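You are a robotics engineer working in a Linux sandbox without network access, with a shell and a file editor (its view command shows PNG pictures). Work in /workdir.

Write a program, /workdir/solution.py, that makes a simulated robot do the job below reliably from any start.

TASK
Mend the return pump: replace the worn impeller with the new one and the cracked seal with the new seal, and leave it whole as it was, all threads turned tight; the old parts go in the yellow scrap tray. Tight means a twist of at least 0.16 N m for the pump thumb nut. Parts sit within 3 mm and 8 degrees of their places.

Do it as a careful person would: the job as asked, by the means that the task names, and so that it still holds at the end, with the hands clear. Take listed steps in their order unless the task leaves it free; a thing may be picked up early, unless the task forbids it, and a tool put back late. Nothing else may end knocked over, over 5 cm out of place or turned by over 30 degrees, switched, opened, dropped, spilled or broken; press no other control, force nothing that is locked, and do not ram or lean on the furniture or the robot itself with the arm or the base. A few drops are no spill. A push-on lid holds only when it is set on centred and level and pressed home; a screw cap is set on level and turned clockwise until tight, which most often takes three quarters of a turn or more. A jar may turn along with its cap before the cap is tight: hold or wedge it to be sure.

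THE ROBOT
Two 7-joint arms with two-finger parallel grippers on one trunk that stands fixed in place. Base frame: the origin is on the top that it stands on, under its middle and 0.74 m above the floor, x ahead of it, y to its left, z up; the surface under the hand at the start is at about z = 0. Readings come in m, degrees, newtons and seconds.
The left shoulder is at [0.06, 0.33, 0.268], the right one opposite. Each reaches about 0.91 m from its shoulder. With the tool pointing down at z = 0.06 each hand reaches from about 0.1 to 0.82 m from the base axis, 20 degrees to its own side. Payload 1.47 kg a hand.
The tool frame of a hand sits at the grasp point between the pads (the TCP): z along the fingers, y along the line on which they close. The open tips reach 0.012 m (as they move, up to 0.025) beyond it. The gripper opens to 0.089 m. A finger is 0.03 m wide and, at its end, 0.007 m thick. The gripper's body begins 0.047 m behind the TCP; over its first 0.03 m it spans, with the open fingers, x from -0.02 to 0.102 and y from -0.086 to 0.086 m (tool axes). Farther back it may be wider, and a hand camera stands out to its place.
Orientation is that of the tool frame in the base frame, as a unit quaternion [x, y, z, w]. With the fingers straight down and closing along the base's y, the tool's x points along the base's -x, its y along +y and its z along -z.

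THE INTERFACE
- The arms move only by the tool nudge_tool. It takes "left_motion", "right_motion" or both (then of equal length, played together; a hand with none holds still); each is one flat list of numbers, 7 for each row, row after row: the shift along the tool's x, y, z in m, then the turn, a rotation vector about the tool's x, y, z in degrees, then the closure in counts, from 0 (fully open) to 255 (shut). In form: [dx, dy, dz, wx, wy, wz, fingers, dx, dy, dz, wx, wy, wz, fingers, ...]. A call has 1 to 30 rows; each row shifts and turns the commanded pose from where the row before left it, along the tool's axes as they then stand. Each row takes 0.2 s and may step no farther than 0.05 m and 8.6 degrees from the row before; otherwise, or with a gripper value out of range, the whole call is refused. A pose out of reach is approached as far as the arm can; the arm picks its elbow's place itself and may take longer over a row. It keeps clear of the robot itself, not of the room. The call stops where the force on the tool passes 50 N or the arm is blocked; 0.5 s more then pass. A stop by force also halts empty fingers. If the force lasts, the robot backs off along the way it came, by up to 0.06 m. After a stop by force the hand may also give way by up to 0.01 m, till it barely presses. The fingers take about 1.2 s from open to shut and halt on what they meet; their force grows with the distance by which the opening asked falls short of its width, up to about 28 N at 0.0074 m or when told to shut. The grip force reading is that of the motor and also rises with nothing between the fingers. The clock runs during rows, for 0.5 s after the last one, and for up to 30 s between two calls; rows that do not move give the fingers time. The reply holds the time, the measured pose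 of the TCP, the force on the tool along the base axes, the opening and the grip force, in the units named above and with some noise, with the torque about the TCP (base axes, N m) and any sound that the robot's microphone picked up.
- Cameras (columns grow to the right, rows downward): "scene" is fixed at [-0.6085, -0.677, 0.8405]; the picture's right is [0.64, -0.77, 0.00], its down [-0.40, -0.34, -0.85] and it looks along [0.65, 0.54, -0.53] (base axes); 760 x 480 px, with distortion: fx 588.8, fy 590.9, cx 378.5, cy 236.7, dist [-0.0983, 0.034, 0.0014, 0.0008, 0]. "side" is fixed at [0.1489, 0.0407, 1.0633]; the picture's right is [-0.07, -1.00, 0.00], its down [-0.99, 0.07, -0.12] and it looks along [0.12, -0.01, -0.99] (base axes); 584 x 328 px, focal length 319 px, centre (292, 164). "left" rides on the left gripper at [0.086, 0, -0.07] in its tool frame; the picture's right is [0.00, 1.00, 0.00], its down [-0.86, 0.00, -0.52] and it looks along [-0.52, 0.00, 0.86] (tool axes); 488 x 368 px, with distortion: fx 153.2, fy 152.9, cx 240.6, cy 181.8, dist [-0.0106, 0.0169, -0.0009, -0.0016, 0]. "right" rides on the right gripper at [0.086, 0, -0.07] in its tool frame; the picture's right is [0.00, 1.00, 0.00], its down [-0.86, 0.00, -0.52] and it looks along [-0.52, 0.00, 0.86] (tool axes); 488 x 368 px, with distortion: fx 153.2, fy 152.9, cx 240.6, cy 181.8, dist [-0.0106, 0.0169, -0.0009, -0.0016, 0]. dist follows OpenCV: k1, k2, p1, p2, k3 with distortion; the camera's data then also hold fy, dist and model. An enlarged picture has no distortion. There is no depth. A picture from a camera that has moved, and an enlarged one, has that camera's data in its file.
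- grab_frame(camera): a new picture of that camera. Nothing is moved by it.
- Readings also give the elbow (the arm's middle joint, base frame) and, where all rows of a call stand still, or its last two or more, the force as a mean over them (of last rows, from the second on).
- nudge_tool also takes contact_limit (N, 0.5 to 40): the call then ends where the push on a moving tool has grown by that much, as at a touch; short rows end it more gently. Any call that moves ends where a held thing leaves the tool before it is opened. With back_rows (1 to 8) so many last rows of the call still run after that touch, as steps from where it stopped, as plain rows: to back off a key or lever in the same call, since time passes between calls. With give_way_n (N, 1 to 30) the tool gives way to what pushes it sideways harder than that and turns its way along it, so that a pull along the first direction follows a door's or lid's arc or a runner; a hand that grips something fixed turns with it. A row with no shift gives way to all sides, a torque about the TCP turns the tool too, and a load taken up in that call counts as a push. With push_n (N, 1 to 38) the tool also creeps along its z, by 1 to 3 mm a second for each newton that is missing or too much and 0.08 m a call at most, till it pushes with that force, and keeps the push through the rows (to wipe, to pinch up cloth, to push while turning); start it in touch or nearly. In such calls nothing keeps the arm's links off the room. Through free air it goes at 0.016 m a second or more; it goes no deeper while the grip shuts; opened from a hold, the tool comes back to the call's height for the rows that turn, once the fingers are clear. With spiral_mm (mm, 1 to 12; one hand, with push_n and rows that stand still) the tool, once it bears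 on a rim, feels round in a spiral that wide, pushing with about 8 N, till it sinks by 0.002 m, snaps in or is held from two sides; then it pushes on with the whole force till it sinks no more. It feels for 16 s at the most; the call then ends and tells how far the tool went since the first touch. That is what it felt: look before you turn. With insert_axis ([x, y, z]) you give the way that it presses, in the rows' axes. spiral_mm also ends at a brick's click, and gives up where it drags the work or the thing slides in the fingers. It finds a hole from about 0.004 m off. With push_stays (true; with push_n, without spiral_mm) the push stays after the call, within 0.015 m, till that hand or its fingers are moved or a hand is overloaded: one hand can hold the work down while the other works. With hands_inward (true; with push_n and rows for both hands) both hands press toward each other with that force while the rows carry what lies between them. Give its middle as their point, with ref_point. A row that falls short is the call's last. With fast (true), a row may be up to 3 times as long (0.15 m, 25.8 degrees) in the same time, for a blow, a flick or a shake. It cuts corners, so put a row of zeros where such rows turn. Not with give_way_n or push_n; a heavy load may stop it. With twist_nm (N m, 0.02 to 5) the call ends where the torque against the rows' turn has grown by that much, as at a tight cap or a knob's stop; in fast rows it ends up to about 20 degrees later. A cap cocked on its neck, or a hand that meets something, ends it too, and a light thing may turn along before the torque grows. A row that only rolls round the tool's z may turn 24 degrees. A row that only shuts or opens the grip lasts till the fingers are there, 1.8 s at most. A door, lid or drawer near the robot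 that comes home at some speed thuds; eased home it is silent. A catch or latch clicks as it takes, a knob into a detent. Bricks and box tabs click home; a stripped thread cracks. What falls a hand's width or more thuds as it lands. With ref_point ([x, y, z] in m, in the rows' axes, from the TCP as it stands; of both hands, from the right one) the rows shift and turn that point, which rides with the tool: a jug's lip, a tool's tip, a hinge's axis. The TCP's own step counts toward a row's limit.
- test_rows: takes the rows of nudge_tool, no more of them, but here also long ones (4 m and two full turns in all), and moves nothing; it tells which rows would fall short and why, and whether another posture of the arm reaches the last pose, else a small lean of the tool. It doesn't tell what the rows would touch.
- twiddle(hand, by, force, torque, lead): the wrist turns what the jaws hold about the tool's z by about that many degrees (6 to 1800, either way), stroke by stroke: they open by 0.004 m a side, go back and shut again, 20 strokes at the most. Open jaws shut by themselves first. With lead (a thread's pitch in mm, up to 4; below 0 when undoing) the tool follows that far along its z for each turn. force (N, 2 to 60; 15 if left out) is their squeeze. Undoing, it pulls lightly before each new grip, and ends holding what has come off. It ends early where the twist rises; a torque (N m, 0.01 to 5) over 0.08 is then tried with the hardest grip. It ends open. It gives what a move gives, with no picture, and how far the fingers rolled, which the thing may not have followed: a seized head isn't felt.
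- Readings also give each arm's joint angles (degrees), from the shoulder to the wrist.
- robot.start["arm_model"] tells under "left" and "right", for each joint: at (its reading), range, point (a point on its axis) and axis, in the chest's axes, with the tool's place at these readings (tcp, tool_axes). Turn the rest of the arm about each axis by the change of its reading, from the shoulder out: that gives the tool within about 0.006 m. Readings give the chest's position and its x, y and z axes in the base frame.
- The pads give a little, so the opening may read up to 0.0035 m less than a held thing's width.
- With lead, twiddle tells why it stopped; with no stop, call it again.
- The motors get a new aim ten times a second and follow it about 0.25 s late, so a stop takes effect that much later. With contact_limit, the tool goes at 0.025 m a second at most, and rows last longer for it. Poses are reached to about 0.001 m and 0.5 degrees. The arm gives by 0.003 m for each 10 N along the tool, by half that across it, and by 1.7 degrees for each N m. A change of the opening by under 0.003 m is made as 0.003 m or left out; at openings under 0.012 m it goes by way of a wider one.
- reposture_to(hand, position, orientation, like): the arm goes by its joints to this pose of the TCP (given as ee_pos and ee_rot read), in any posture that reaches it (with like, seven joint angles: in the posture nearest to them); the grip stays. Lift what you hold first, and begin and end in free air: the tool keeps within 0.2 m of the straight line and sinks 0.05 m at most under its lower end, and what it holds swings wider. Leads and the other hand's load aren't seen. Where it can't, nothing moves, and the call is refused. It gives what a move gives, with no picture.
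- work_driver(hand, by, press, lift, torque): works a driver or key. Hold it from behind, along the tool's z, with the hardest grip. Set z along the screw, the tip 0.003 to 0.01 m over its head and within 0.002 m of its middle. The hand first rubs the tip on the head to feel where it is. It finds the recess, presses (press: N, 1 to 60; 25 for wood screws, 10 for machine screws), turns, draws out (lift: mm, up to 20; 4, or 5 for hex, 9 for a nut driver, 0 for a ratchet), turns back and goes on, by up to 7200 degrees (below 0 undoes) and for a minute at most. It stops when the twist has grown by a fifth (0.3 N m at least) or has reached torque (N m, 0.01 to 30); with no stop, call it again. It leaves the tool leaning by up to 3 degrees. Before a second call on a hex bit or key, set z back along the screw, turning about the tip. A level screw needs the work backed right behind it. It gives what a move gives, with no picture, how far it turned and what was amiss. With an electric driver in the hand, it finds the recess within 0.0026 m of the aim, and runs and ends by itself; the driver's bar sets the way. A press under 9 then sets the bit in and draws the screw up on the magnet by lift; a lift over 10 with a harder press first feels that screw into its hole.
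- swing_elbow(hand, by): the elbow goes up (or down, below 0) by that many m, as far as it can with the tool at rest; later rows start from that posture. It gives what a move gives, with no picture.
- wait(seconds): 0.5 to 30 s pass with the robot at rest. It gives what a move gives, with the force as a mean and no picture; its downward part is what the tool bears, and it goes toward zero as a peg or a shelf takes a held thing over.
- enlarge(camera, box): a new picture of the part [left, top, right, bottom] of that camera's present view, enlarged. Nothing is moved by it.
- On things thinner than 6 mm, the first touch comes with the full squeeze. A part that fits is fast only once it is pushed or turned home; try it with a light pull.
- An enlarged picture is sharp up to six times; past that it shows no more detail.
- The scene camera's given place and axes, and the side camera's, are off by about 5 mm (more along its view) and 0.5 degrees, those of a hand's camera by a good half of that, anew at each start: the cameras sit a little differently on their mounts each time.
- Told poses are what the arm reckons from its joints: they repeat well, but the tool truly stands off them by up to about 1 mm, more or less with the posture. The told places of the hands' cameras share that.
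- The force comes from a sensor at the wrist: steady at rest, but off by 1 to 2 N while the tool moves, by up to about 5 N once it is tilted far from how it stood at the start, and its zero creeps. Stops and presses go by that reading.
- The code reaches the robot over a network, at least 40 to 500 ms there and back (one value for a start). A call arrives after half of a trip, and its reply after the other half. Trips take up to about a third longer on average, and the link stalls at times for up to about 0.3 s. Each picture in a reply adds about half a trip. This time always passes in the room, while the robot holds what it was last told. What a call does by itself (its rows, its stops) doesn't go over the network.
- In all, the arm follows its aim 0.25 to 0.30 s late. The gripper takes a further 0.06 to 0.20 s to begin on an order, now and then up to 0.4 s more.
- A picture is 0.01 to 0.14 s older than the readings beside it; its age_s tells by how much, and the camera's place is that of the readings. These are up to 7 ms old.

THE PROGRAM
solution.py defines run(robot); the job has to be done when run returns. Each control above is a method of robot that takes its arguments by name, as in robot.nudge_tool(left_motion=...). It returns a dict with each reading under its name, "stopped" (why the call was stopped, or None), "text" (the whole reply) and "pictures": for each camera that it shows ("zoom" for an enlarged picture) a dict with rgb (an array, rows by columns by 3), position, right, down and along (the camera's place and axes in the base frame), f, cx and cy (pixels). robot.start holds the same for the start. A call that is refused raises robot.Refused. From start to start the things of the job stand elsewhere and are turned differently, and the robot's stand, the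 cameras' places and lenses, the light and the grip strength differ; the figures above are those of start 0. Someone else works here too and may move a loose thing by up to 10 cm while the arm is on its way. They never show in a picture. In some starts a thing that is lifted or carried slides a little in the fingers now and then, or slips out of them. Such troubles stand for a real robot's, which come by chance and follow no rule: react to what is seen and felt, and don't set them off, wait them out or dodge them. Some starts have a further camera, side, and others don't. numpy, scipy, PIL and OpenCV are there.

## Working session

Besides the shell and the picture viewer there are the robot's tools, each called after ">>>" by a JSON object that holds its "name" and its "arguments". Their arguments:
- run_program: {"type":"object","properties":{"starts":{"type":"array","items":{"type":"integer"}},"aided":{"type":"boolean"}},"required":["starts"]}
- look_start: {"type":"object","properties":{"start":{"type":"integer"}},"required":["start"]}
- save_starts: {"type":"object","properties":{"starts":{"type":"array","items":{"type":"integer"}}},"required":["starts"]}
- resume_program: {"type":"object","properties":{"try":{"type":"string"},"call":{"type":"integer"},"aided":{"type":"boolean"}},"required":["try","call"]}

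Start 0 reads:
clock: 0.0
left_ee_pos: [0.4549, 0.082, 0.3741]
left_ee_rot: [-0.001, 1.0, 0.0, -0.001]
left_force: [0.0, 0.0, 0.0]
left_moment: [0.0, 0.0, 0.0]
left_finger_gap: 0.0888
left_grasp_force: 0.1
left_joint angles: [29.1, -1.6, 2.9, 94.7, 0.1, 87.0, -147.9]
left_elbow: [0.0971, 0.3059, 0.5621]
right_ee_pos: [0.3639, -0.2863, 0.3403]
right_ee_rot: [0.0, 1.0, 0.0, 0.0]
right_force: [-0.1, 0.0, 0.0]
right_moment: [0.0, -0.02, 0.0]
right_finger_gap: 0.0888
right_grasp_force: 0.0
right_joint angles: [70.9, -49.4, -38.9, 126.6, -28.6, 94.9, -139.4]
right_elbow: [0.0269, -0.5259, 0.4899]
chest position: [-0.0002, -0.0001, 0.2678]
chest axes: [[1.0, -0.0002, 0.0], [0.0002, 1.0, 0.0], [0.0, 0.0, 1.0]]
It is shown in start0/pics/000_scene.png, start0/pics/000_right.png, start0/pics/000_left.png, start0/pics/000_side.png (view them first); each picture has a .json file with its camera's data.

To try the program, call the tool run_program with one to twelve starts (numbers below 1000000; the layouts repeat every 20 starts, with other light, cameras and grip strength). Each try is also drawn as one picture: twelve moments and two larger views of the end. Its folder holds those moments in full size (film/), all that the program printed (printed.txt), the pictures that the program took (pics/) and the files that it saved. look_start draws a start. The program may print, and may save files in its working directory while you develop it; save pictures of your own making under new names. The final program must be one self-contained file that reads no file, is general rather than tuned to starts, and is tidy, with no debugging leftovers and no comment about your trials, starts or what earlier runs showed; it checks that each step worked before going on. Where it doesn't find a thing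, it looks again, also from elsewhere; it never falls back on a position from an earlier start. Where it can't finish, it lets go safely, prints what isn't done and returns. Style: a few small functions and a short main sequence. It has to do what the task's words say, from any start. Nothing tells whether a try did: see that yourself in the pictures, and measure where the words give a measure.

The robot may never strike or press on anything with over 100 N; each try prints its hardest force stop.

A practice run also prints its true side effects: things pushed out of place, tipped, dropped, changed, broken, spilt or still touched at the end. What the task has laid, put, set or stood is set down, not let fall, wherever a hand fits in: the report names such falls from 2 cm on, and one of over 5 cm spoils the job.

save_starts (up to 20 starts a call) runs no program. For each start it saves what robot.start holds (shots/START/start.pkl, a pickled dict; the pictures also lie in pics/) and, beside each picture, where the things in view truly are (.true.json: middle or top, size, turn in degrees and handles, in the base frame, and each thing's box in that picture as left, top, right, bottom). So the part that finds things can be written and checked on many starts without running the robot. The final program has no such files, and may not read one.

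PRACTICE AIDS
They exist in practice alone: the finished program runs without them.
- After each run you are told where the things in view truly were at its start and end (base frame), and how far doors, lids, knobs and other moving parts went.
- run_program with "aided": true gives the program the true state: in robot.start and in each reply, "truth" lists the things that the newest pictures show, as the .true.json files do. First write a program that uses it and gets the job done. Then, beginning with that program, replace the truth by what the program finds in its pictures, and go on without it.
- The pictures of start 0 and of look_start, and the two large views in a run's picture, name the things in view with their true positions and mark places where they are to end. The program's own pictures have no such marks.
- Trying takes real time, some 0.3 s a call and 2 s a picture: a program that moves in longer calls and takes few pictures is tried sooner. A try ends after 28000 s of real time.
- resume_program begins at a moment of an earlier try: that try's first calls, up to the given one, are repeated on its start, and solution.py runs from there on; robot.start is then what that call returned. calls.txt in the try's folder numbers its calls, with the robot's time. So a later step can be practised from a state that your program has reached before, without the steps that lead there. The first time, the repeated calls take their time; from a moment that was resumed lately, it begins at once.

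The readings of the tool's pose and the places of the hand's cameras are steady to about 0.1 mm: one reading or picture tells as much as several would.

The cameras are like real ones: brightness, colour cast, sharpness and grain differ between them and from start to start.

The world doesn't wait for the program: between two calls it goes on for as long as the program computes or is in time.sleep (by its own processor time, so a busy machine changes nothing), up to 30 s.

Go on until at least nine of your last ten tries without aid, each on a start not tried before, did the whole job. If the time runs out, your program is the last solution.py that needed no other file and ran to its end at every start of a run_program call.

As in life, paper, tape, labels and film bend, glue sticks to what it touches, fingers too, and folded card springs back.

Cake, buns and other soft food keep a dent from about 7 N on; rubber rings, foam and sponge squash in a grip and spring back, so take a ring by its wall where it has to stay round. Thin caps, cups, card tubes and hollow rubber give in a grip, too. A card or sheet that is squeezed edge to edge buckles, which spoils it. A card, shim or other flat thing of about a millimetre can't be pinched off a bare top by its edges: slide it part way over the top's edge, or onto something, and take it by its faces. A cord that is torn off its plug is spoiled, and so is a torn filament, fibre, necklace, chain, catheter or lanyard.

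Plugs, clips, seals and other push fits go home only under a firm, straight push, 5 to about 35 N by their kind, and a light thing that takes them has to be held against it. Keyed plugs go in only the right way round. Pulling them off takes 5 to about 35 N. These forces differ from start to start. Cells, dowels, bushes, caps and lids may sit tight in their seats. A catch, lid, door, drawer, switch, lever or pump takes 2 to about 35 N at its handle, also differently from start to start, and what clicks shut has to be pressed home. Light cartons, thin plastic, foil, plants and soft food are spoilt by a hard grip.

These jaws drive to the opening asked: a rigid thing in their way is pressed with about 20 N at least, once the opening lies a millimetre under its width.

```bash
cd /workdir; ls -laR . | head -60; cat start0/pics/*.json; nproc; free -g; python3 -c "import cv2, numpy, scipy; print(cv2.__version__, numpy.__version__, scipy.__version__)"
```

```text
.:
total 16
drwxr-xr-x  4 agent agent 4096 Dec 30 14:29 .
drwxr-xr-x 22 root  root  4096 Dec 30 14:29 ..
drwxr-xr-x  2 agent agent 4096 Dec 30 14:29 pics
drwxr-xr-x  3 agent agent 4096 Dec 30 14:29 start0

./pics:
total 8
drwxr-xr-x 2 agent agent 4096 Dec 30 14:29 .
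drwxr-xr-x 4 agent agent 4096 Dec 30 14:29 ..

./start0:
total 12
drwxr-xr-x 3 agent agent 4096 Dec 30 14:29 .
drwxr-xr-x 4 agent agent 4096 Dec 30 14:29 ..
drwxr-xr-x 2 agent agent 4096 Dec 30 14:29 pics

./start0/pics:
total 1284
drwxr-xr-x 2 agent agent   4096 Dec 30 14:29 .
drwxr-xr-x 3 agent agent   4096 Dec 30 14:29 ..
-rw-r--r-- 1 agent agent    276 Jan  1  1970 000_left.json
-rw-r--r-- 1 agent agent 252089 Jan  1  1970 000_left.png
-rw-r--r-- 1 agent agent    277 Jan  1  1970 000_right.json
-rw-r--r-- 1 agent agent 287387 Jan  1  1970 000_right.png
-rw-r--r-- 1 agent agent    275 Jan  1  1970 000_scene.json
-rw-r--r-- 1 agent agent 469670 Jan  1  1970 000_scene.png
-rw-r--r-- 1 agent agent    197 Jan  1  1970 000_side.json
-rw-r--r-- 1 agent agent 271821 Jan  1  1970 000_side.png
{"position": [0.3684, 0.0817, 0.4446], "right": [-0.0012, 1.0, -0.0002], "down": [0.8575, 0.0011, 0.5146], "along": [0.5146, 0.0004, -0.8575], "f": 153.2, "cx": 240.6, "cy": 181.8, "fy": 152.9, "dist": [-0.0106, 0.0169, -0.0009, -0.0016, 0], "model": "radial", "age_s": 0.043}{"position": [0.2783, -0.2864, 0.4108], "right": [0.0012, 1.0, 0.0001], "down": [0.8565, -0.0011, 0.5163], "along": [0.5163, -0.0005, -0.8565], "f": 153.2, "cx": 240.6, "cy": 181.8, "fy": 152.9, "dist": [-0.0106, 0.0169, -0.0009, -0.0016, 0], "model": "radial", "age_s": 0.038}{"position": [-0.6085, -0.677, 0.8405], "right": [0.6385, -0.7697, 0.0], "down": [-0.4048, -0.3358, -0.8505], "along": [0.6546, 0.543, -0.5259], "f": 588.8, "cx": 378.5, "cy": 236.7, "fy": 590.9, "dist": [-0.0983, 0.034, 0.0014, 0.0008, 0], "model": "radial", "age_s": 0.081}{"position": [0.1489, 0.0407, 1.0633], "right": [-0.0698, -0.9976, 0.0], "down": [-0.9906, 0.0693, -0.118], "along": [0.1177, -0.0082, -0.993], "f": 319.4, "cx": 292.0, "cy":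 164.0, "age_s": 0.117}2
               total        used        free      shared  buff/cache   available
Mem:               3           0           3           0           0           3
Swap:              0           0           0
4.12.0 2.3.5 1.16.1
```

View /workdir/start0/pics/000_scene.png

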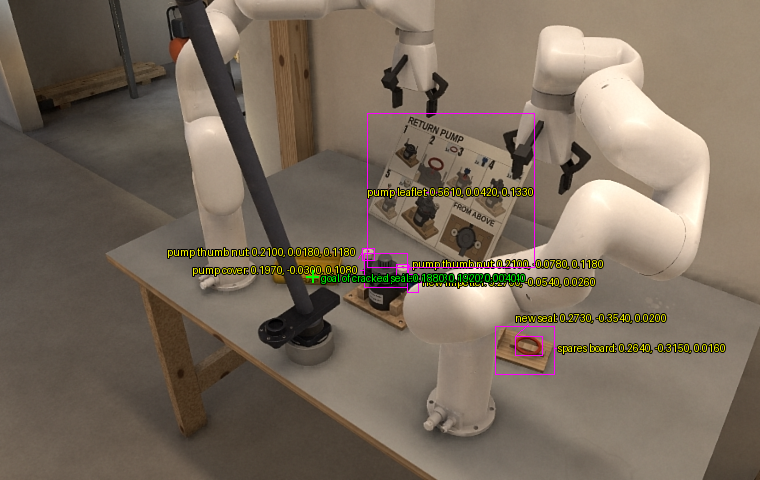

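View /workdir/start0/pics/000_side.png

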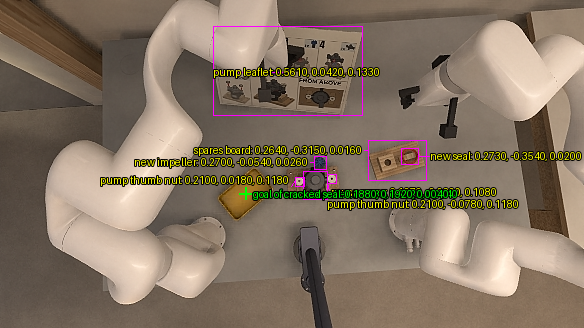

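View /workdir/start0/pics/000_left.png

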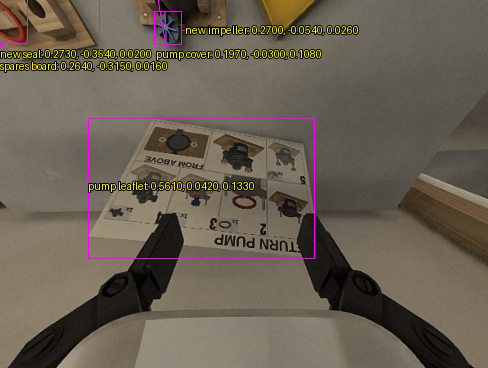

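View /workdir/start0/pics/000_right.png

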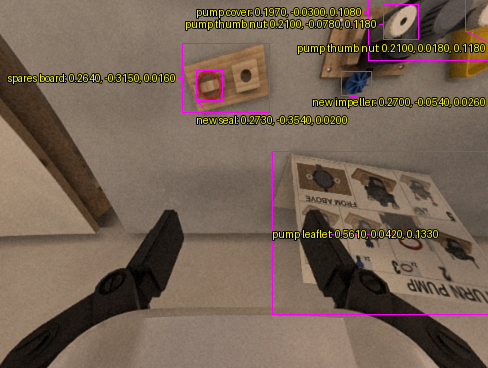

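>>> {"name": "save_starts", "arguments": {"starts": [0,1,2,3,4,5,6,7,8,9,10,11,12,13,14,15,16,17,18,19]}}

```text
shots/0: start.pkl, pics/000_scene.true.json, pics/000_right.true.json, pics/000_left.true.json, pics/000_side.true.json
shots/1: start.pkl, pics/000_scene.true.json, pics/000_right.true.json, pics/000_left.true.json, pics/000_side.true.json
shots/2: start.pkl, pics/000_scene.true.json, pics/000_right.true.json, pics/000_left.true.json, pics/000_side.true.json
shots/3: start.pkl, pics/000_scene.true.json, pics/000_right.true.json, pics/000_left.true.json, pics/000_side.true.json
shots/4: start.pkl, pics/000_scene.true.json, pics/000_right.true.json, pics/000_left.true.json, pics/000_side.true.json
shots/5: start.pkl, pics/000_scene.true.json, pics/000_right.true.json, pics/000_left.true.json, pics/000_side.true.json
shots/6: start.pkl, pics/000_scene.true.json, pics/000_right.true.json, pics/000_left.true.json, pics/000_side.true.json
shots/7: start.pkl, pics/000_scene.true.json, pics/000_right.true.json, pics/000_left.true.json, pics/000_side.true.json
shots/8: start.pkl, pics/000_scene.true.json, pics/000_right.true.json, pics/000_left.true.json, pics/000_side.true.json
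shots/9: start.pkl, pics/000_scene.true.json, pics/000_right.true.json, pics/000_left.true.json, pics/000_side.true.json
shots/10: start.pkl, pics/000_scene.true.json, pics/000_right.true.json, pics/000_left.true.json, pics/000_side.true.json
shots/11: start.pkl, pics/000_scene.true.json, pics/000_right.true.json, pics/000_left.true.json, pics/000_side.true.json
shots/12: start.pkl, pics/000_scene.true.json, pics/000_right.true.json, pics/000_left.true.json, pics/000_side.true.json
shots/13: start.pkl, pics/000_scene.true.json, pics/000_right.true.json, pics/000_left.true.json, pics/000_side.true.json
shots/14: start.pkl, pics/000_scene.true.json, pics/000_right.true.json, pics/000_left.true.json, pics/000_side.true.json
shots/15: start.pkl, pics/000_scene.true.json, pics/000_right.true.json, pics/000_left.true.json, pics/000_side.true.json
shots/16: start.pkl, pics/000_scene.true.json, pics/000_right.true.json, pics/000_left.true.json, pics/000_side.true.json
shots/17: start.pkl, pics/000_scene.true.json, pics/000_right.true.json, pics/000_left.true.json, pics/000_side.true.json
shots/18: start.pkl, pics/000_scene.true.json, pics/000_right.true.json, pics/000_left.true.json, pics/000_side.true.json
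shots/19: start.pkl, pics/000_scene.true.json, pics/000_right.true.json, pics/000_left.true.json, pics/000_side.true.json
```

```bash
cd /workdir; ls shots/0 shots/0/pics; for f in shots/0/pics/*.true.json; do echo $f; cat $f; echo; done; python3 -c "
import pickle
d=pickle.load(open('shots/0/start.pkl','rb'))
for k,v in d.items():
    if k=='pictures':
        for c,p in v.items(): print(c,{a:(b.shape if hasattr(b,'shape') else b) for a,b in p.items()})
    else: print(k,':',v)
"
```

```text
shots/0:
pics
start.pkl

shots/0/pics:
000_left.json
000_left.png
000_left.true.json
000_right.json
000_right.png
000_right.true.json
000_scene.json
000_scene.png
000_scene.true.json
000_side.json
000_side.png
000_side.true.json
shots/0/pics/000_left.true.json
{"time_s": 0.0, "things": [{"name": "new seal", "centre": [0.273, -0.354, 0.02], "size": [0.054, 0.054, 0.005], "yaw": -78.0, "tilt": 0, "foot_top_z": [0.017, 0.022], "box": [-32, -10, 27, 43]}, {"name": "new impeller", "centre": [0.27, -0.054, 0.026], "size": [0.038, 0.038, 0.052], "yaw": -58.0, "tilt": 0, "foot_top_z": [0.0, 0.052], "box": [154, 11, 181, 44]}, {"name": "pump cover", "centre": [0.197, -0.03, 0.108], "size": [0.114, 0.084, 0.05], "yaw": -90.0, "tilt": 0, "foot_top_z": [0.083, 0.133], "box": [156, -16, 176, -10]}, {"name": "pump thumb nut", "centre": [0.21, 0.018, 0.118], "size": [0.025, 0.024, 0.017], "yaw": -90.0, "tilt": 0, "foot_top_z": [0.109, 0.126]}, {"name": "pump thumb nut", "centre": [0.21, -0.078, 0.118], "size": [0.025, 0.024, 0.017], "yaw": -90.0, "tilt": 0, "foot_top_z": [0.109, 0.126]}, {"name": "svc scrap", "top": [0.188, 0.192, 0.004], "size": [0.154, 0.094], "yaw": -54.0}, {"name": "pump leaflet", "centre": [0.561, 0.042, 0.133], "size": [0.42, 0.193, 0.265], "yaw": -99.0, "tilt": 0, "foot_top_z":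 [0.0, 0.265], "box": [88, 118, 314, 258]}, {"name": "spares board", "centre": [0.264, -0.315, 0.016], "size": [0.17, 0.09, 0.032], "yaw": -78.0, "tilt": 0, "foot_top_z": [0.0, 0.032], "box": [-68, -56, 99, 67]}]}
shots/0/pics/000_right.true.json
{"time_s": 0.0, "things": [{"name": "new seal", "centre": [0.273, -0.354, 0.02], "size": [0.054, 0.054, 0.005], "yaw": -78.0, "tilt": 0, "foot_top_z": [0.017, 0.022], "box": [196, 70, 222, 100]}, {"name": "new impeller", "centre": [0.27, -0.054, 0.026], "size": [0.038, 0.038, 0.052], "yaw": -58.0, "tilt": 0, "foot_top_z": [0.0, 0.052], "box": [341, 71, 371, 95]}, {"name": "pump cover", "centre": [0.197, -0.03, 0.108], "size": [0.114, 0.084, 0.05], "yaw": -90.0, "tilt": 0, "foot_top_z": [0.083, 0.133], "box": [368, -40, 488, 60]}, {"name": "pump thumb nut", "centre": [0.21, 0.018, 0.118], "size": [0.025, 0.024, 0.017], "yaw": -90.0, "tilt": 0, "foot_top_z": [0.109, 0.126], "box": [465, -15, 522, 31]}, {"name": "pump thumb nut", "centre": [0.21, -0.078, 0.118], "size": [0.025, 0.024, 0.017], "yaw": -90.0, "tilt": 0, "foot_top_z": [0.109, 0.126], "box": [383, 4, 418, 39]}, {"name": "svc scrap", "top": [0.188, 0.192, 0.004], "size": [0.154, 0.094], "yaw": -54.0}, {"name": "pump leaflet", "centre": [0.561, 0.042, 0.133], "size": [0.42, 0.193, 0.265], "yaw": -99.0, "tilt": 0, "foot_top_z": [0.0, 0.265], "box": [272, 151, 523, 314]}, {"name": "spares board", "centre": [0.264, -0.315, 0.016], "size": [0.17, 0.09, 0.032], "yaw": -78.0, "tilt": 0, "foot_top_z": [0.0, 0.032], "box": [182, 43, 269, 112]}]}
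shots/0/pics/000_scene.true.json
{"time_s": 0.0, "things": [{"name": "new seal", "centre": [0.273, -0.354, 0.02], "size": [0.054, 0.054, 0.005], "yaw": -78.0, "tilt": 0, "foot_top_z": [0.017, 0.022], "box": [515, 336, 542, 355]}, {"name": "new impeller", "centre": [0.27, -0.054, 0.026], "size": [0.038, 0.038, 0.052], "yaw": -58.0, "tilt": 0, "foot_top_z": [0.0, 0.052], "box": [407, 274, 418, 292]}, {"name": "pump cover", "centre": [0.197, -0.03, 0.108], "size": [0.114, 0.084, 0.05], "yaw": -90.0, "tilt": 0, "foot_top_z": [0.083, 0.133], "box": [364, 253, 407, 287]}, {"name": "pump thumb nut", "centre": [0.21, 0.018, 0.118], "size": [0.025, 0.024, 0.017], "yaw": -90.0, "tilt": 0, "foot_top_z": [0.109, 0.126], "box": [362, 248, 374, 260]}, {"name": "pump thumb nut", "centre": [0.21, -0.078, 0.118], "size": [0.025, 0.024, 0.017], "yaw": -90.0, "tilt": 0, "foot_top_z": [0.109, 0.126], "box": [396, 264, 408, 276]}, {"name": "svc scrap", "top": [0.188, 0.192, 0.004], "size": [0.154, 0.094], "yaw": -54.0}, {"name": "pump leaflet", "centre": [0.561, 0.042, 0.133], "size": [0.42, 0.193, 0.265], "yaw": -99.0, "tilt": 0, "foot_top_z": [0.0, 0.265], "box": [367, 113, 534, 267]}, {"name": "spares board", "centre": [0.264, -0.315, 0.016], "size": [0.17, 0.09, 0.032], "yaw": -78.0, "tilt": 0, "foot_top_z": [0.0, 0.032], "box": [495, 326, 554, 374]}]}
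shots/0/pics/000_side.true.json
{"time_s": 0.0, "things": [{"name": "new seal", "centre": [0.273, -0.354, 0.02], "size": [0.054, 0.054, 0.005], "yaw": -78.0, "tilt": 0, "foot_top_z": [0.017, 0.022], "box": [401, 148, 418, 164]}, {"name": "new impeller", "centre": [0.27, -0.054, 0.026], "size": [0.038, 0.038, 0.052], "yaw": -58.0, "tilt": 0, "foot_top_z": [0.0, 0.052], "box": [314, 156, 326, 169]}, {"name": "pump cover", "centre": [0.197, -0.03, 0.108], "size": [0.114, 0.084, 0.05], "yaw": -90.0, "tilt": 0, "foot_top_z": [0.083, 0.133], "box": [303, 171, 327, 199]}, {"name": "pump thumb nut", "centre": [0.21, 0.018, 0.118], "size": [0.025, 0.024, 0.017], "yaw": -90.0, "tilt": 0, "foot_top_z": [0.109, 0.126], "box": [295, 177, 304, 186]}, {"name": "pump thumb nut", "centre": [0.21, -0.078, 0.118], "size": [0.025, 0.024, 0.017], "yaw": -90.0, "tilt": 0, "foot_top_z": [0.109, 0.126], "box": [327, 174, 336, 183]}, {"name": "svc scrap", "top": [0.188, 0.192, 0.004], "size": [0.154, 0.094], "yaw": -54.0}, {"name": "pump leaflet", "centre": [0.561, 0.042, 0.133], "size": [0.42, 0.193, 0.265], "yaw": -99.0, "tilt": 0, "foot_top_z": [0.0, 0.265], "box": [213, 26, 362, 115]}, {"name": "spares board", "centre": [0.264, -0.315, 0.016], "size": [0.17, 0.09, 0.032], "yaw": -78.0, "tilt": 0, "foot_top_z": [0.0, 0.032], "box": [368, 140, 426, 180]}]}
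stopped : None
text : clock: 0.0
left_ee_pos: [0.4549, 0.082, 0.3741]
left_ee_rot: [-0.001, 1.0, 0.0, -0.001]
left_force: [0.0, 0.0, 0.0]
left_moment: [0.0, 0.0, 0.0]
left_finger_gap: 0.0888
left_grasp_force: 0.1
left_joint angles: [29.1, -1.6, 2.9, 94.7, 0.1, 87.0, -147.9]
left_elbow: [0.0971, 0.3059, 0.5621]
right_ee_pos: [0.3639, -0.2863, 0.3403]
right_ee_rot: [0.0, 1.0, 0.0, 0.0]
right_force: [-0.1, 0.0, 0.0]
right_moment: [0.0, -0.02, 0.0]
right_finger_gap: 0.0888
right_grasp_force: 0.0
right_joint angles: [70.9, -49.4, -38.9, 126.6, -28.6, 94.9, -139.4]
right_elbow: [0.0269, -0.5259, 0.4899]
chest position: [-0.0002, -0.0001, 0.2678]
chest axes: [[1.0, -0.0002, 0.0], [0.0002, 1.0, 0.0], [0.0, 0.0, 1.0]]
clock : 0.0
left_ee_pos : [0.4549, 0.082, 0.3741]
left_ee_rot : [-0.001, 1.0, 0.0, -0.001]
left_force : [0.0, 0.0, 0.0]
left_moment : [0.0, 0.0, 0.0]
left_finger_gap : 0.0888
left_grasp_force : 0.1
left_joint angles : [29.1, -1.6, 2.9, 94.7, 0.1, 87.0, -147.9]
left_elbow : [0.0971, 0.3059, 0.5621]
right_ee_pos : [0.3639, -0.2863, 0.3403]
right_ee_rot : [0.0, 1.0, 0.0, 0.0]
right_force : [-0.1, 0.0, 0.0]
right_moment : [0.0, -0.02, 0.0]
right_finger_gap : 0.0888
right_grasp_force : 0.0
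right_joint angles : [70.9, -49.4, -38.9, 126.6, -28.6, 94.9, -139.4]
right_elbow : [0.0269, -0.5259, 0.4899]
chest position : [-0.0002, -0.0001, 0.2678]
chest axes : [[1.0, -0.0002, 0.0], [0.0002, 1.0, 0.0], [0.0, 0.0, 1.0]]
scene {'position': (3,), 'right': (3,), 'down': (3,), 'along': (3,), 'f': 588.8, 'cx': 378.5, 'cy': 236.7, 'fy': 590.9, 'dist': (5,), 'model': 'radial', 'age_s': 0.081, 'rgb': (480, 760, 3)}
right {'position': (3,), 'right': (3,), 'down': (3,), 'along': (3,), 'f': 153.2, 'cx': 240.6, 'cy': 181.8, 'fy': 152.9, 'dist': (5,), 'model': 'radial', 'age_s': 0.038, 'rgb': (368, 488, 3)}
left {'position': (3,), 'right': (3,), 'down': (3,), 'along': (3,), 'f': 153.2, 'cx': 240.6, 'cy': 181.8, 'fy': 152.9, 'dist': (5,), 'model': 'radial', 'age_s': 0.043, 'rgb': (368, 488, 3)}
side {'position': (3,), 'right': (3,), 'down': (3,), 'along': (3,), 'f': 319.4, 'cx': 292.0, 'cy': 164.0, 'age_s': 0.117, 'rgb': (328, 584, 3)}
arm_model : {'left': {'at': [29.15, -1.59, 2.89, 94.7, 0.12, 86.96, -147.88], 'range': [[-175.0, 175.0], [-116.0, 118.0], [-175.0, 175.0], [-3.0, 181.0], [-175.0, 175.0], [-95.0, 178.0], [-175.0, 175.0]], 'point': [[0.06, 0.33, 0.0], [0.06, 0.33, 0.0], [0.0529, 0.334, 0.2929], [0.0974, 0.3061, 0.2944], [0.3908, 0.1224, 0.3532], [0.3908, 0.1224, 0.3532], [0.4551, 0.0821, 0.2561]], 'axis': [[0.0, 0.0, -1.0], [0.4871, 0.8734, 0.0], [0.0242, -0.0135, -0.9996], [0.5304, 0.8477, 0.0014], [-0.8465, 0.5296, 0.0543], [0.5303, 0.8478, -0.0006], [0.0014, -0.0002, 1.0]], 'slides': [False, False, False, False, False, False, False], 'tcp': [0.4549, 0.0822, 0.1063], 'tool_axes': [[-1.0, -0.0016, 0.0014], [-0.0016, 1.0, 0.0002], [-0.0014, 0.0002, -1.0]]}, 'right': {'at': [70.95, -49.38, -38.87, 126.64, -28.57, 94.86, -139.38], 'range': [[-175.0, 175.0], [-116.0,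 118.0], [-175.0, 175.0], [-3.0, 181.0], [-175.0, 175.0], [-95.0, 178.0], [-175.0, 175.0]], 'point': [[0.06, -0.33, 0.0], [0.06, -0.33, 0.0], [-0.0126, -0.5402, 0.1908], [0.0272, -0.5258, 0.2218], [0.3061, -0.3357, 0.3189], [0.3061, -0.3357, 0.3189], [0.3639, -0.2863, 0.222]], 'axis': [[0.0, 0.0, 1.0], [-0.9452, 0.3265, 0.0], [-0.2478, -0.7175, 0.651], [-0.6025, 0.6404, 0.4764], [0.7567, 0.6482, 0.0856], [-0.6506, 0.7594, -0.0001], [0.0007, 0.0005, -1.0]], 'slides': [False, False, False, False, False, False, False], 'tcp': [0.364, -0.2862, 0.0722], 'tool_axes': [[-1.0, 0.0006, -0.0007], [0.0006, 1.0, 0.0005], [0.0007, 0.0005, -1.0]]}}
```

```bash
cd /workdir; cat > summ.py <<'E'
import pickle,json,glob
for s in range(20):
    d=pickle.load(open(f'shots/{s}/start.pkl','rb'))
    th={}
    for f in sorted(glob.glob(f'shots/{s}/pics/*.true.json')):
        for t in json.load(open(f))['things']:
            th[(t['name'],tuple(t.get('centre',t.get('top'))))]=t
    print('==',s,list(d['pictures']), d['left_ee_pos'],d['right_ee_pos'], d['chest position'], {c:(p['rgb'].shape[:2],p['f']) for c,p in d['pictures'].items()})
    for k,t in sorted(th.items()):
        print('   ',k[0],k[1],t['size'],t['yaw'],t.get('tilt'),t.get('foot_top_z'), {a:b for a,b in t.items() if a not in('name','centre','top','size','yaw','tilt','foot_top_z','box')} or '')
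E
python3 summ.py
```

```text
== 0 ['scene', 'right', 'left', 'side'] [0.4549, 0.082, 0.3741] [0.3639, -0.2863, 0.3403] [-0.0002, -0.0001, 0.2678] {'scene': ((480, 760), 588.8), 'right': ((368, 488), 153.2), 'left': ((368, 488), 153.2), 'side': ((328, 584), 319.4)}
    new impeller (0.27, -0.054, 0.026) [0.038, 0.038, 0.052] -58.0 0 [0.0, 0.052] 
    new seal (0.273, -0.354, 0.02) [0.054, 0.054, 0.005] -78.0 0 [0.017, 0.022] 
    pump cover (0.197, -0.03, 0.108) [0.114, 0.084, 0.05] -90.0 0 [0.083, 0.133] 
    pump leaflet (0.561, 0.042, 0.133) [0.42, 0.193, 0.265] -99.0 0 [0.0, 0.265] 
    pump thumb nut (0.21, -0.078, 0.118) [0.025, 0.024, 0.017] -90.0 0 [0.109, 0.126] 
    pump thumb nut (0.21, 0.018, 0.118) [0.025, 0.024, 0.017] -90.0 0 [0.109, 0.126] 
    spares board (0.264, -0.315, 0.016) [0.17, 0.09, 0.032] -78.0 0 [0.0, 0.032] 
    svc scrap (0.188, 0.192, 0.004) [0.154, 0.094] -54.0 None None 
== 1 ['scene', 'right', 'left', 'side'] [0.3674, 0.2814, 0.3611] [0.3859, -0.0665, 0.3514] [0.0, 0.0, 0.2678] {'scene': ((480, 760), 459.5), 'right': ((368, 488), 153.2), 'left': ((368, 488), 153.2), 'side': ((328, 584), 447.3)}
    new impeller (0.35, 0.09, 0.026) [0.038, 0.038, 0.052] 89.0 0 [0.0, 0.052] 
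    new seal (0.309, -0.259, 0.02) [0.054, 0.054, 0.005] -97.0 0 [0.017, 0.022] 
    pump cover (0.197, 0.07, 0.108) [0.114, 0.084, 0.05] -90.0 0 [0.083, 0.133] 
    pump leaflet (0.573, -0.006, 0.133) [0.42, 0.193, 0.265] -95.0 0 [0.0, 0.265] 
    pump thumb nut (0.21, 0.022, 0.118) [0.025, 0.024, 0.017] -90.0 0 [0.109, 0.126] 
    pump thumb nut (0.21, 0.118, 0.118) [0.025, 0.024, 0.017] -90.0 0 [0.109, 0.126] 
    spares board (0.313, -0.219, 0.016) [0.17, 0.09, 0.032] -97.0 0 [0.0, 0.032] 
    svc scrap (0.276, 0.318, 0.004) [0.154, 0.094] -128.0 None None 
    yellow scrap tray (0.276, 0.318, 0.015) [0.16, 0.1, 0.03] -128.0 0 [0.0, 0.03] 
== 2 ['scene', 'right', 'left', 'side'] [0.4624, 0.0089, 0.3383] [0.4017, -0.4067, 0.3719] [-0.0, -0.0001, 0.2678] {'scene': ((480, 760), 492.3), 'right': ((368, 488), 153.2), 'left': ((368, 488), 153.2), 'side': ((328, 584), 326.0)}
    new impeller (0.12, -0.129, 0.026) [0.038, 0.038, 0.052] 124.0 0 [0.0, 0.052] 
    new seal (0.204, -0.356, 0.02) [0.054, 0.054, 0.005] -111.0 0 [0.017, 0.022] 
    pump cover (0.097, -0.03, 0.108) [0.114, 0.084, 0.05] -90.0 0 [0.083, 0.133] 
    pump leaflet (0.452, -0.098, 0.133) [0.42, 0.193, 0.265] -96.0 0 [0.0, 0.265] 
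    pump thumb nut (0.11, -0.078, 0.118) [0.025, 0.024, 0.017] -90.0 0 [0.109, 0.126] 
    pump thumb nut (0.11, 0.018, 0.118) [0.025, 0.024, 0.017] -90.0 0 [0.109, 0.126] 
    spares board (0.218, -0.319, 0.016) [0.17, 0.09, 0.032] -111.0 0 [0.0, 0.032] 
    svc scrap (0.214, 0.275, 0.004) [0.154, 0.094] -87.0 None None 
== 3 ['scene', 'right', 'left', 'side'] [0.393, 0.2442, 0.3431] [0.3839, -0.0769, 0.3459] [0.0001, -0.0001, 0.2681] {'scene': ((480, 760), 465.5), 'right': ((368, 488), 153.2), 'left': ((368, 488), 153.2), 'side': ((328, 584), 314.3)}
    new impeller (0.195, -0.223, 0.026) [0.038, 0.038, 0.052] 57.0 0 [0.0, 0.052] 
    new seal (0.331, -0.176, 0.02) [0.054, 0.054, 0.005] -94.0 0 [0.017, 0.022] 
    pump cover (0.197, 0.07, 0.108) [0.114, 0.084, 0.05] -90.0 0 [0.083, 0.133] 
    pump leaflet (0.584, -0.003, 0.133) [0.42, 0.193, 0.265] -102.0 0 [0.0, 0.265] 
    pump thumb nut (0.21, 0.022, 0.118) [0.025, 0.024, 0.017] -90.0 0 [0.109, 0.126] 
    pump thumb nut (0.21, 0.118, 0.118) [0.025, 0.024, 0.017] -90.0 0 [0.109, 0.126] 
    spares board (0.333, -0.136, 0.016) [0.17, 0.09, 0.032] -94.0 0 [0.0, 0.032] 
    svc scrap (0.393, 0.332, 0.004) [0.154, 0.094] -100.0 None None 
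    yellow scrap tray (0.393, 0.332, 0.015) [0.16, 0.1, 0.03] -100.0 0 [0.0, 0.03] 
== 4 ['scene', 'right', 'left', 'side'] [0.44, 0.4274, 0.3217] [0.4626, -0.0248, 0.3932] [0.0, -0.0, 0.268] {'scene': ((480, 760), 551.9), 'right': ((368, 488), 153.2), 'left': ((368, 488), 153.2), 'side': ((328, 584), 450.6)}
    new impeller (0.236, 0.048, 0.026) [0.038, 0.038, 0.052] 102.0 0 [0.0, 0.052] 
    new seal (0.189, -0.268, 0.02) [0.054, 0.054, 0.005] -117.0 0 [0.017, 0.022] 
    pump cover (0.147, 0.07, 0.108) [0.114, 0.084, 0.05] -90.0 0 [0.083, 0.133] 
    pump leaflet (0.476, 0.083, 0.133) [0.42, 0.193, 0.265] -87.0 0 [0.0, 0.265] 
    pump thumb nut (0.16, 0.022, 0.118) [0.025, 0.024, 0.017] -90.0 0 [0.109, 0.126] 
    pump thumb nut (0.16, 0.118, 0.118) [0.025, 0.024, 0.017] -90.0 0 [0.109, 0.126] 
    svc scrap (0.221, 0.317, 0.004) [0.154, 0.094] -69.0 None None 
    yellow scrap tray (0.221, 0.317, 0.015) [0.16, 0.1, 0.03] -69.0 0 [0.0, 0.03] 
== 5 ['scene', 'right', 'left', 'side'] [0.3883, 0.4005, 0.3064] [0.318, -0.0405, 0.381] [0.0, 0.0002, 0.2679] {'scene': ((480, 760), 482.0), 'right': ((368, 488), 153.2), 'left': ((368, 488), 153.2), 'side': ((328, 584), 415.9)}
    new impeller (0.199, -0.278, 0.026) [0.038, 0.038, 0.052] 124.0 0 [0.0, 0.052] 
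    new seal (0.211, -0.133, 0.02) [0.054, 0.054, 0.005] -64.0 0 [0.017, 0.022] 
    pump cover (0.147, 0.12, 0.108) [0.114, 0.084, 0.05] -90.0 0 [0.083, 0.133] 
    pump leaflet (0.499, -0.001, 0.133) [0.42, 0.193, 0.265] -100.0 0 [0.0, 0.265] 
    pump thumb nut (0.16, 0.072, 0.118) [0.025, 0.024, 0.017] -90.0 0 [0.109, 0.126] 
    pump thumb nut (0.16, 0.168, 0.118) [0.025, 0.024, 0.017] -90.0 0 [0.109, 0.126] 
    spares board (0.193, -0.097, 0.016) [0.17, 0.09, 0.032] -64.0 0 [0.0, 0.032] 
    svc scrap (0.276, 0.325, 0.004) [0.154, 0.094] -101.0 None None 
    yellow scrap tray (0.276, 0.325, 0.015) [0.16, 0.1, 0.03] -101.0 0 [0.0, 0.03] 
== 6 ['scene', 'right', 'left', 'side'] [0.3909, -0.0326, 0.3323] [0.4011, -0.4399, 0.3799] [0.0002, 0.0, 0.268] {'scene': ((480, 760), 588.8), 'right': ((368, 488), 153.2), 'left': ((368, 488), 153.2), 'side': ((328, 584), 338.6)}
    new impeller (0.363, -0.215, 0.026) [0.038, 0.038, 0.052] 171.0 0 [0.0, 0.052] 
    new seal (0.217, -0.411, 0.02) [0.054, 0.054, 0.005] -108.0 0 [0.017, 0.022] 
    pump cover (0.197, -0.08, 0.108) [0.114, 0.084, 0.05] -90.0 0 [0.083, 0.133] 
    pump leaflet (0.584, -0.142, 0.133) [0.42, 0.193, 0.265] -87.0 0 [0.0, 0.265] 
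    pump thumb nut (0.21, -0.128, 0.118) [0.025, 0.024, 0.017] -90.0 0 [0.109, 0.126] 
    pump thumb nut (0.21, -0.032, 0.118) [0.025, 0.024, 0.017] -90.0 0 [0.109, 0.126] 
    spares board (0.229, -0.373, 0.016) [0.17, 0.09, 0.032] -108.0 0 [0.0, 0.032] 
    svc scrap (0.279, 0.197, 0.004) [0.154, 0.094] -70.0 None None 
    yellow scrap tray (0.279, 0.197, 0.015) [0.16, 0.1, 0.03] -70.0 0 [0.0, 0.03] 
== 7 ['scene', 'right', 'left', 'side'] [0.4048, 0.2261, 0.3141] [0.3736, -0.1179, 0.3687] [-0.0001, -0.0001, 0.268] {'scene': ((480, 760), 533.6), 'right': ((368, 488), 153.2), 'left': ((368, 488), 153.2), 'side': ((328, 584), 450.6)}
    new impeller (0.319, 0.054, 0.026) [0.038, 0.038, 0.052] -122.0 0 [0.0, 0.052] 
    new seal (0.284, -0.277, 0.02) [0.054, 0.054, 0.005] -110.0 0 [0.017, 0.022] 
    pump cover (0.197, 0.07, 0.108) [0.114, 0.084, 0.05] -90.0 0 [0.083, 0.133] 
    pump leaflet (0.589, -0.014, 0.133) [0.42, 0.193, 0.265] -82.0 0 [0.0, 0.265] 
    pump thumb nut (0.21, 0.022, 0.118) [0.025, 0.024, 0.017] -90.0 0 [0.109, 0.126] 
    pump thumb nut (0.21, 0.118, 0.118) [0.025, 0.024, 0.017] -90.0 0 [0.109, 0.126] 
    spares board (0.298, -0.24, 0.016) [0.17, 0.09, 0.032] -110.0 0 [0.0, 0.032] 
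    svc scrap (0.375, 0.244, 0.004) [0.154, 0.094] -97.0 None None 
    yellow scrap tray (0.375, 0.244, 0.015) [0.16, 0.1, 0.03] -97.0 0 [0.0, 0.03] 
== 8 ['scene', 'right', 'left', 'side'] [0.4629, -0.0118, 0.3689] [0.3394, -0.4337, 0.3587] [-0.0001, -0.0001, 0.2679] {'scene': ((480, 760), 525.2), 'right': ((368, 488), 153.2), 'left': ((368, 488), 153.2), 'side': ((328, 584), 349.4)}
    cracked seal (0.16, -0.08, 0.081) [0.054, 0.054, 0.005] -90.0 0 [0.078, 0.083] 
    new impeller (0.275, -0.44, 0.026) [0.038, 0.038, 0.052] 136.0 0 [0.0, 0.052] 
    new seal (0.265, -0.296, 0.02) [0.054, 0.054, 0.005] -70.0 0 [0.017, 0.022] 
    pump cover (0.147, -0.08, 0.108) [0.114, 0.084, 0.05] -90.0 0 [0.083, 0.133] 
    pump leaflet (0.452, -0.002, 0.133) [0.42, 0.193, 0.265] -85.0 0 [0.0, 0.265] 
    pump thumb nut (0.16, -0.128, 0.118) [0.025, 0.024, 0.017] -90.0 0 [0.109, 0.126] 
    pump thumb nut (0.16, -0.032, 0.118) [0.025, 0.024, 0.017] -90.0 0 [0.109, 0.126] 
    spares board (0.251, -0.258, 0.016) [0.17, 0.09, 0.032] -70.0 0 [0.0, 0.032] 
    svc scrap (0.217, 0.097, 0.004) [0.154, 0.094] -102.0 None None 
    yellow scrap tray (0.217, 0.097, 0.015) [0.16, 0.1, 0.03] -102.0 0 [0.0, 0.03] 
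== 9 ['scene', 'right', 'left', 'side'] [0.4252, 0.3554, 0.3033] [0.3827, -0.0836, 0.3177] [-0.0001, -0.0001, 0.2678] {'scene': ((480, 760), 588.8), 'right': ((368, 488), 153.2), 'left': ((368, 488), 153.2), 'side': ((328, 584), 303.5)}
    new impeller (0.164, -0.138, 0.026) [0.038, 0.038, 0.052] 73.0 0 [0.0, 0.052] 
    new seal (0.27, -0.22, 0.02) [0.054, 0.054, 0.005] -90.0 0 [0.017, 0.022] 
    pump cover (0.147, 0.07, 0.108) [0.114, 0.084, 0.05] -90.0 0 [0.083, 0.133] 
    pump leaflet (0.467, -0.06, 0.133) [0.42, 0.193, 0.265] -82.0 0 [0.0, 0.265] 
    pump thumb nut (0.16, 0.022, 0.118) [0.025, 0.024, 0.017] -90.0 0 [0.109, 0.126] 
    pump thumb nut (0.16, 0.118, 0.118) [0.025, 0.024, 0.017] -90.0 0 [0.109, 0.126] 
    spares board (0.27, -0.18, 0.016) [0.17, 0.09, 0.032] -90.0 0 [0.0, 0.032] 
    svc scrap (0.259, 0.341, 0.004) [0.154, 0.094] -130.0 None None 
    yellow scrap tray (0.259, 0.341, 0.015) [0.16, 0.1, 0.03] -130.0 0 [0.0, 0.03] 
== 10 ['scene', 'right', 'left', 'side'] [0.3774, 0.1054, 0.3312] [0.4281, -0.2598, 0.3946] [-0.0001, -0.0, 0.268] {'scene': ((480, 760), 490.5), 'right': ((368, 488), 153.2), 'left': ((368, 488), 153.2), 'side': ((328, 584), 345.8)}
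    new impeller (0.082, -0.178, 0.026) [0.038, 0.038, 0.052] 83.0 0 [0.0, 0.052] 
    new seal (0.342, -0.32, 0.02) [0.054, 0.054, 0.005] -90.0 0 [0.017, 0.022] 
    pump cover (0.197, -0.03, 0.108) [0.114, 0.084, 0.05] -90.0 0 [0.083, 0.133] 
    pump leaflet (0.569, -0.036, 0.133) [0.42, 0.193, 0.265] -71.0 0 [0.0, 0.265] 
    pump thumb nut (0.21, -0.078, 0.118) [0.025, 0.024, 0.017] -90.0 0 [0.109, 0.126] 
    pump thumb nut (0.21, 0.018, 0.118) [0.025, 0.024, 0.017] -90.0 0 [0.109, 0.126] 
    spares board (0.342, -0.28, 0.016) [0.17, 0.09, 0.032] -90.0 0 [0.0, 0.032] 
    svc scrap (0.229, 0.282, 0.004) [0.154, 0.094] -74.0 None None 
    yellow scrap tray (0.229, 0.282, 0.015) [0.16, 0.1, 0.03] -74.0 0 [0.0, 0.03] 
== 11 ['scene', 'right', 'left', 'side'] [0.3583, 0.159, 0.3491] [0.3578, -0.1573, 0.3577] [-0.0001, 0.0002, 0.2681] {'scene': ((480, 760), 587.1), 'right': ((368, 488), 153.2), 'left': ((368, 488), 153.2), 'side': ((328, 584), 450.6)}
    new impeller (0.221, -0.027, 0.026) [0.038, 0.038, 0.052] -127.0 0 [0.0, 0.052] 
    new seal (0.217, -0.229, 0.02) [0.054, 0.054, 0.005] -78.0 0 [0.017, 0.022] 
    pump cover (0.147, 0.02, 0.108) [0.114, 0.084, 0.05] -90.0 0 [0.083, 0.133] 
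    pump leaflet (0.485, 0.101, 0.133) [0.42, 0.193, 0.265] -76.0 0 [0.0, 0.265] 
    pump thumb nut (0.16, -0.028, 0.118) [0.025, 0.024, 0.017] -90.0 0 [0.109, 0.126] 
    pump thumb nut (0.16, 0.068, 0.118) [0.025, 0.024, 0.017] -90.0 0 [0.109, 0.126] 
    spares board (0.209, -0.19, 0.016) [0.17, 0.09, 0.032] -78.0 0 [0.0, 0.032] 
    svc scrap (0.205, 0.251, 0.004) [0.154, 0.094] -110.0 None None 
    yellow scrap tray (0.205, 0.251, 0.015) [0.16, 0.1, 0.03] -110.0 0 [0.0, 0.03] 
== 12 ['scene', 'right', 'left', 'side'] [0.3188, -0.0277, 0.411] [0.3412, -0.3129, 0.3601] [0.0002, -0.0001, 0.2681] {'scene': ((480, 760), 564.2), 'right': ((368, 488), 153.2), 'left': ((368, 488), 153.2), 'side': ((328, 584), 353.5)}
    new impeller (0.159, -0.256, 0.026) [0.038, 0.038, 0.052] 7.0 0 [0.0, 0.052] 
    new seal (0.343, -0.27, 0.02) [0.054, 0.054, 0.005] -102.0 0 [0.017, 0.022] 
    pump cover (0.197, -0.08, 0.108) [0.114, 0.084, 0.05] -90.0 0 [0.083, 0.133] 
    pump leaflet (0.575, -0.084, 0.133) [0.42, 0.193, 0.265] -79.0 0 [0.0, 0.265] 
    pump thumb nut (0.21, -0.128, 0.118) [0.025, 0.024, 0.017] -90.0 0 [0.109, 0.126] 
    pump thumb nut (0.21, -0.032, 0.118) [0.025, 0.024, 0.017] -90.0 0 [0.109, 0.126] 
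    spares board (0.351, -0.231, 0.016) [0.17, 0.09, 0.032] -102.0 0 [0.0, 0.032] 
    svc scrap (0.205, 0.204, 0.004) [0.154, 0.094] -126.0 None None 
== 13 ['scene', 'right', 'left', 'side'] [0.3634, 0.1454, 0.3423] [0.3775, -0.1038, 0.3868] [-0.0001, 0.0, 0.2681] {'scene': ((480, 760), 470.0), 'right': ((368, 488), 153.2), 'left': ((368, 488), 153.2), 'side': ((328, 584), 450.6)}
    new impeller (0.456, -0.12, 0.015) [0.038, 0.038, 0.052] -131.0 77 [-0.016, 0.047] 
    new seal (0.359, -0.089, 0.02) [0.054, 0.054, 0.005] -151.0 0 [0.017, 0.022] 
    pump cover (0.57, 0.103, 0.108) [0.114, 0.084, 0.05] -180.0 0 [0.083, 0.133] 
    pump leaflet (0.651, -0.27, 0.133) [0.42, 0.193, 0.265] -178.0 0 [0.0, 0.265] 
    pump thumb nut (0.522, 0.09, 0.118) [0.025, 0.024, 0.017] -180.0 0 [0.109, 0.126] 
    pump thumb nut (0.618, 0.09, 0.118) [0.025, 0.024, 0.017] -180.0 0 [0.109, 0.126] 
    spares board (0.394, -0.07, 0.016) [0.17, 0.09, 0.032] -151.0 0 [0.0, 0.032] 
    svc scrap (0.808, 0.067, 0.004) [0.154, 0.094] 149.0 None None 
== 14 ['scene', 'right', 'left', 'side'] [0.3367, 0.2005, 0.3893] [0.4337, -0.3299, 0.357] [-0.0001, 0.0001, 0.268] {'scene': ((480, 760), 529.2), 'right': ((368, 488), 153.2), 'left': ((368, 488), 153.2), 'side': ((328, 584), 374.7)}
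    new impeller (0.126, -0.094, 0.026) [0.038, 0.038, 0.052] -143.0 0 [0.0, 0.052] 
    new seal (0.237, -0.267, 0.02) [0.054, 0.054, 0.005] -97.0 0 [0.017, 0.022] 
    pump cover (0.147, 0.07, 0.108) [0.114, 0.084, 0.05] -90.0 0 [0.083, 0.133] 
    pump leaflet (0.448, 0.063, 0.133) [0.42, 0.193, 0.265] -92.0 0 [0.0, 0.265] 
    pump thumb nut (0.16, 0.022, 0.118) [0.025, 0.024, 0.017] -90.0 0 [0.109, 0.126] 
    pump thumb nut (0.16, 0.118, 0.118) [0.025, 0.024, 0.017] -90.0 0 [0.109, 0.126] 
    spares board (0.242, -0.227, 0.016) [0.17, 0.09, 0.032] -97.0 0 [0.0, 0.032] 
    svc scrap (0.192, 0.308, 0.004) [0.154, 0.094] -98.0 None None 
    yellow scrap tray (0.192, 0.308, 0.015) [0.16, 0.1, 0.03] -98.0 0 [0.0, 0.03] 
== 15 ['scene', 'right', 'left', 'side'] [0.3964, 0.4586, 0.3537] [0.4609, 0.0427, 0.3397] [0.0002, 0.0002, 0.2678] {'scene': ((480, 760), 526.4), 'right': ((368, 488), 153.2), 'left': ((368, 488), 153.2), 'side': ((328, 584), 385.2)}
    new impeller (0.115, -0.194, 0.026) [0.038, 0.038, 0.052] -176.0 0 [0.0, 0.052] 
    new seal (0.331, -0.084, 0.02) [0.054, 0.054, 0.005] -88.0 0 [0.017, 0.022] 
    pump cover (0.197, 0.17, 0.108) [0.114, 0.084, 0.05] -90.0 0 [0.083, 0.133] 
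    pump leaflet (0.543, 0.238, 0.133) [0.42, 0.193, 0.265] -93.0 0 [0.0, 0.265] 
    pump thumb nut (0.21, 0.122, 0.118) [0.025, 0.024, 0.017] -90.0 0 [0.109, 0.126] 
    pump thumb nut (0.21, 0.218, 0.118) [0.025, 0.024, 0.017] -90.0 0 [0.109, 0.126] 
    spares board (0.33, -0.044, 0.016) [0.17, 0.09, 0.032] -88.0 0 [0.0, 0.032] 
    svc scrap (0.345, 0.375, 0.004) [0.154, 0.094] -104.0 None None 
    yellow scrap tray (0.345, 0.375, 0.015) [0.16, 0.1, 0.03] -104.0 0 [0.0, 0.03] 
== 16 ['scene', 'right', 'left', 'side'] [0.3893, 0.2508, 0.3672] [0.3733, -0.118, 0.3158] [0.0, 0.0001, 0.2679] {'scene': ((480, 760), 470.0), 'right': ((368, 488), 153.2), 'left': ((368, 488), 153.2), 'side': ((328, 584), 425.7)}
    new impeller (0.375, -0.252, 0.026) [0.038, 0.038, 0.052] 33.0 0 [0.0, 0.052] 
    new seal (0.313, -0.153, 0.02) [0.054, 0.054, 0.005] -94.0 0 [0.017, 0.022] 
    pump cover (0.197, 0.07, 0.108) [0.114, 0.084, 0.05] -90.0 0 [0.083, 0.133] 
    pump leaflet (0.537, 0.199, 0.133) [0.42, 0.193, 0.265] -105.0 0 [0.0, 0.265] 
    pump thumb nut (0.21, 0.022, 0.118) [0.025, 0.024, 0.017] -90.0 0 [0.109, 0.126] 
    pump thumb nut (0.21, 0.118, 0.118) [0.025, 0.024, 0.017] -90.0 0 [0.109, 0.126] 
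    spares board (0.316, -0.113, 0.016) [0.17, 0.09, 0.032] -94.0 0 [0.0, 0.032] 
    svc scrap (0.28, 0.259, 0.004) [0.154, 0.094] -61.0 None None 
    yellow scrap tray (0.28, 0.259, 0.015) [0.16, 0.1, 0.03] -61.0 0 [0.0, 0.03] 
== 17 ['scene', 'right', 'left', 'side'] [0.3376, 0.1986, 0.3747] [0.3697, -0.1287, 0.3765] [-0.0, 0.0001, 0.2682] {'scene': ((480, 760), 522.0), 'right': ((368, 488), 153.2), 'left': ((368, 488), 153.2), 'side': ((328, 584), 450.6)}
    new impeller (0.347, -0.237, 0.026) [0.038, 0.038, 0.052] -84.0 0 [0.0, 0.052] 
    new seal (0.144, -0.224, 0.02) [0.054, 0.054, 0.005] -101.0 0 [0.017, 0.022] 
    pump cover (0.147, 0.07, 0.108) [0.114, 0.084, 0.05] -90.0 0 [0.083, 0.133] 
    pump leaflet (0.487, 0.09, 0.133) [0.42, 0.193, 0.265] -106.0 0 [0.0, 0.265] 
    pump thumb nut (0.16, 0.022, 0.118) [0.025, 0.024, 0.017] -90.0 0 [0.109, 0.126] 
    pump thumb nut (0.16, 0.118, 0.118) [0.025, 0.024, 0.017] -90.0 0 [0.109, 0.126] 
    spares board (0.151, -0.185, 0.016) [0.17, 0.09, 0.032] -101.0 0 [0.0, 0.032] 
    svc scrap (0.217, 0.325, 0.004) [0.154, 0.094] -73.0 None None 
    yellow scrap tray (0.217, 0.325, 0.015) [0.16, 0.1, 0.03] -73.0 0 [0.0, 0.03] 
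== 18 ['scene', 'right', 'left', 'side'] [0.384, 0.2577, 0.321] [0.3832, -0.081, 0.3335] [-0.0002, -0.0001, 0.268] {'scene': ((480, 760), 461.3), 'right': ((368, 488), 153.2), 'left': ((368, 488), 153.2), 'side': ((328, 584), 450.6)}
    new impeller (0.057, -0.09, 0.026) [0.038, 0.038, 0.052] -117.0 0 [0.0, 0.052] 
    new seal (0.262, -0.224, 0.02) [0.054, 0.054, 0.005] -100.0 0 [0.017, 0.022] 
    pump cover (0.147, 0.07, 0.108) [0.114, 0.084, 0.05] -90.0 0 [0.083, 0.133] 
    pump leaflet (0.469, 0.185, 0.133) [0.42, 0.193, 0.265] -84.0 0 [0.0, 0.265] 
    pump thumb nut (0.16, 0.022, 0.118) [0.025, 0.024, 0.017] -90.0 0 [0.109, 0.126] 
    pump thumb nut (0.16, 0.118, 0.118) [0.025, 0.024, 0.017] -90.0 0 [0.109, 0.126] 
    spares board (0.269, -0.185, 0.016) [0.17, 0.09, 0.032] -100.0 0 [0.0, 0.032] 
    svc scrap (0.215, 0.316, 0.004) [0.154, 0.094] -122.0 None None 
    yellow scrap tray (0.215, 0.316, 0.015) [0.16, 0.1, 0.03] -122.0 0 [0.0, 0.03] 
== 19 ['scene', 'right', 'left', 'side'] [0.3753, 0.1111, 0.3123] [0.3585, -0.2924, 0.3628] [-0.0, -0.0001, 0.268] {'scene': ((480, 760), 588.8), 'right': ((368, 488), 153.2), 'left': ((368, 488), 153.2), 'side': ((328, 584), 415.2)}
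    new impeller (0.094, -0.165, 0.026) [0.038, 0.038, 0.052] -28.0 0 [0.0, 0.052] 
    new seal (0.388, -0.307, 0.02) [0.054, 0.054, 0.005] -68.0 0 [0.017, 0.022] 
    pump cover (0.197, -0.03, 0.108) [0.114, 0.084, 0.05] -90.0 0 [0.083, 0.133] 
    pump leaflet (0.547, 0.083, 0.133) [0.42, 0.193, 0.265] -102.0 0 [0.0, 0.265] 
    pump thumb nut (0.21, -0.078, 0.118) [0.025, 0.024, 0.017] -90.0 0 [0.109, 0.126] 
    pump thumb nut (0.21, 0.018, 0.118) [0.025, 0.024, 0.017] -90.0 0 [0.109, 0.126] 
    spares board (0.373, -0.27, 0.016) [0.17, 0.09, 0.032] -68.0 0 [0.0, 0.032] 
    svc scrap (0.264, 0.265, 0.004) [0.154, 0.094] -93.0 None None 
    yellow scrap tray (0.264, 0.265, 0.015) [0.16, 0.1, 0.03] -93.0 0 [0.0, 0.03] 
```

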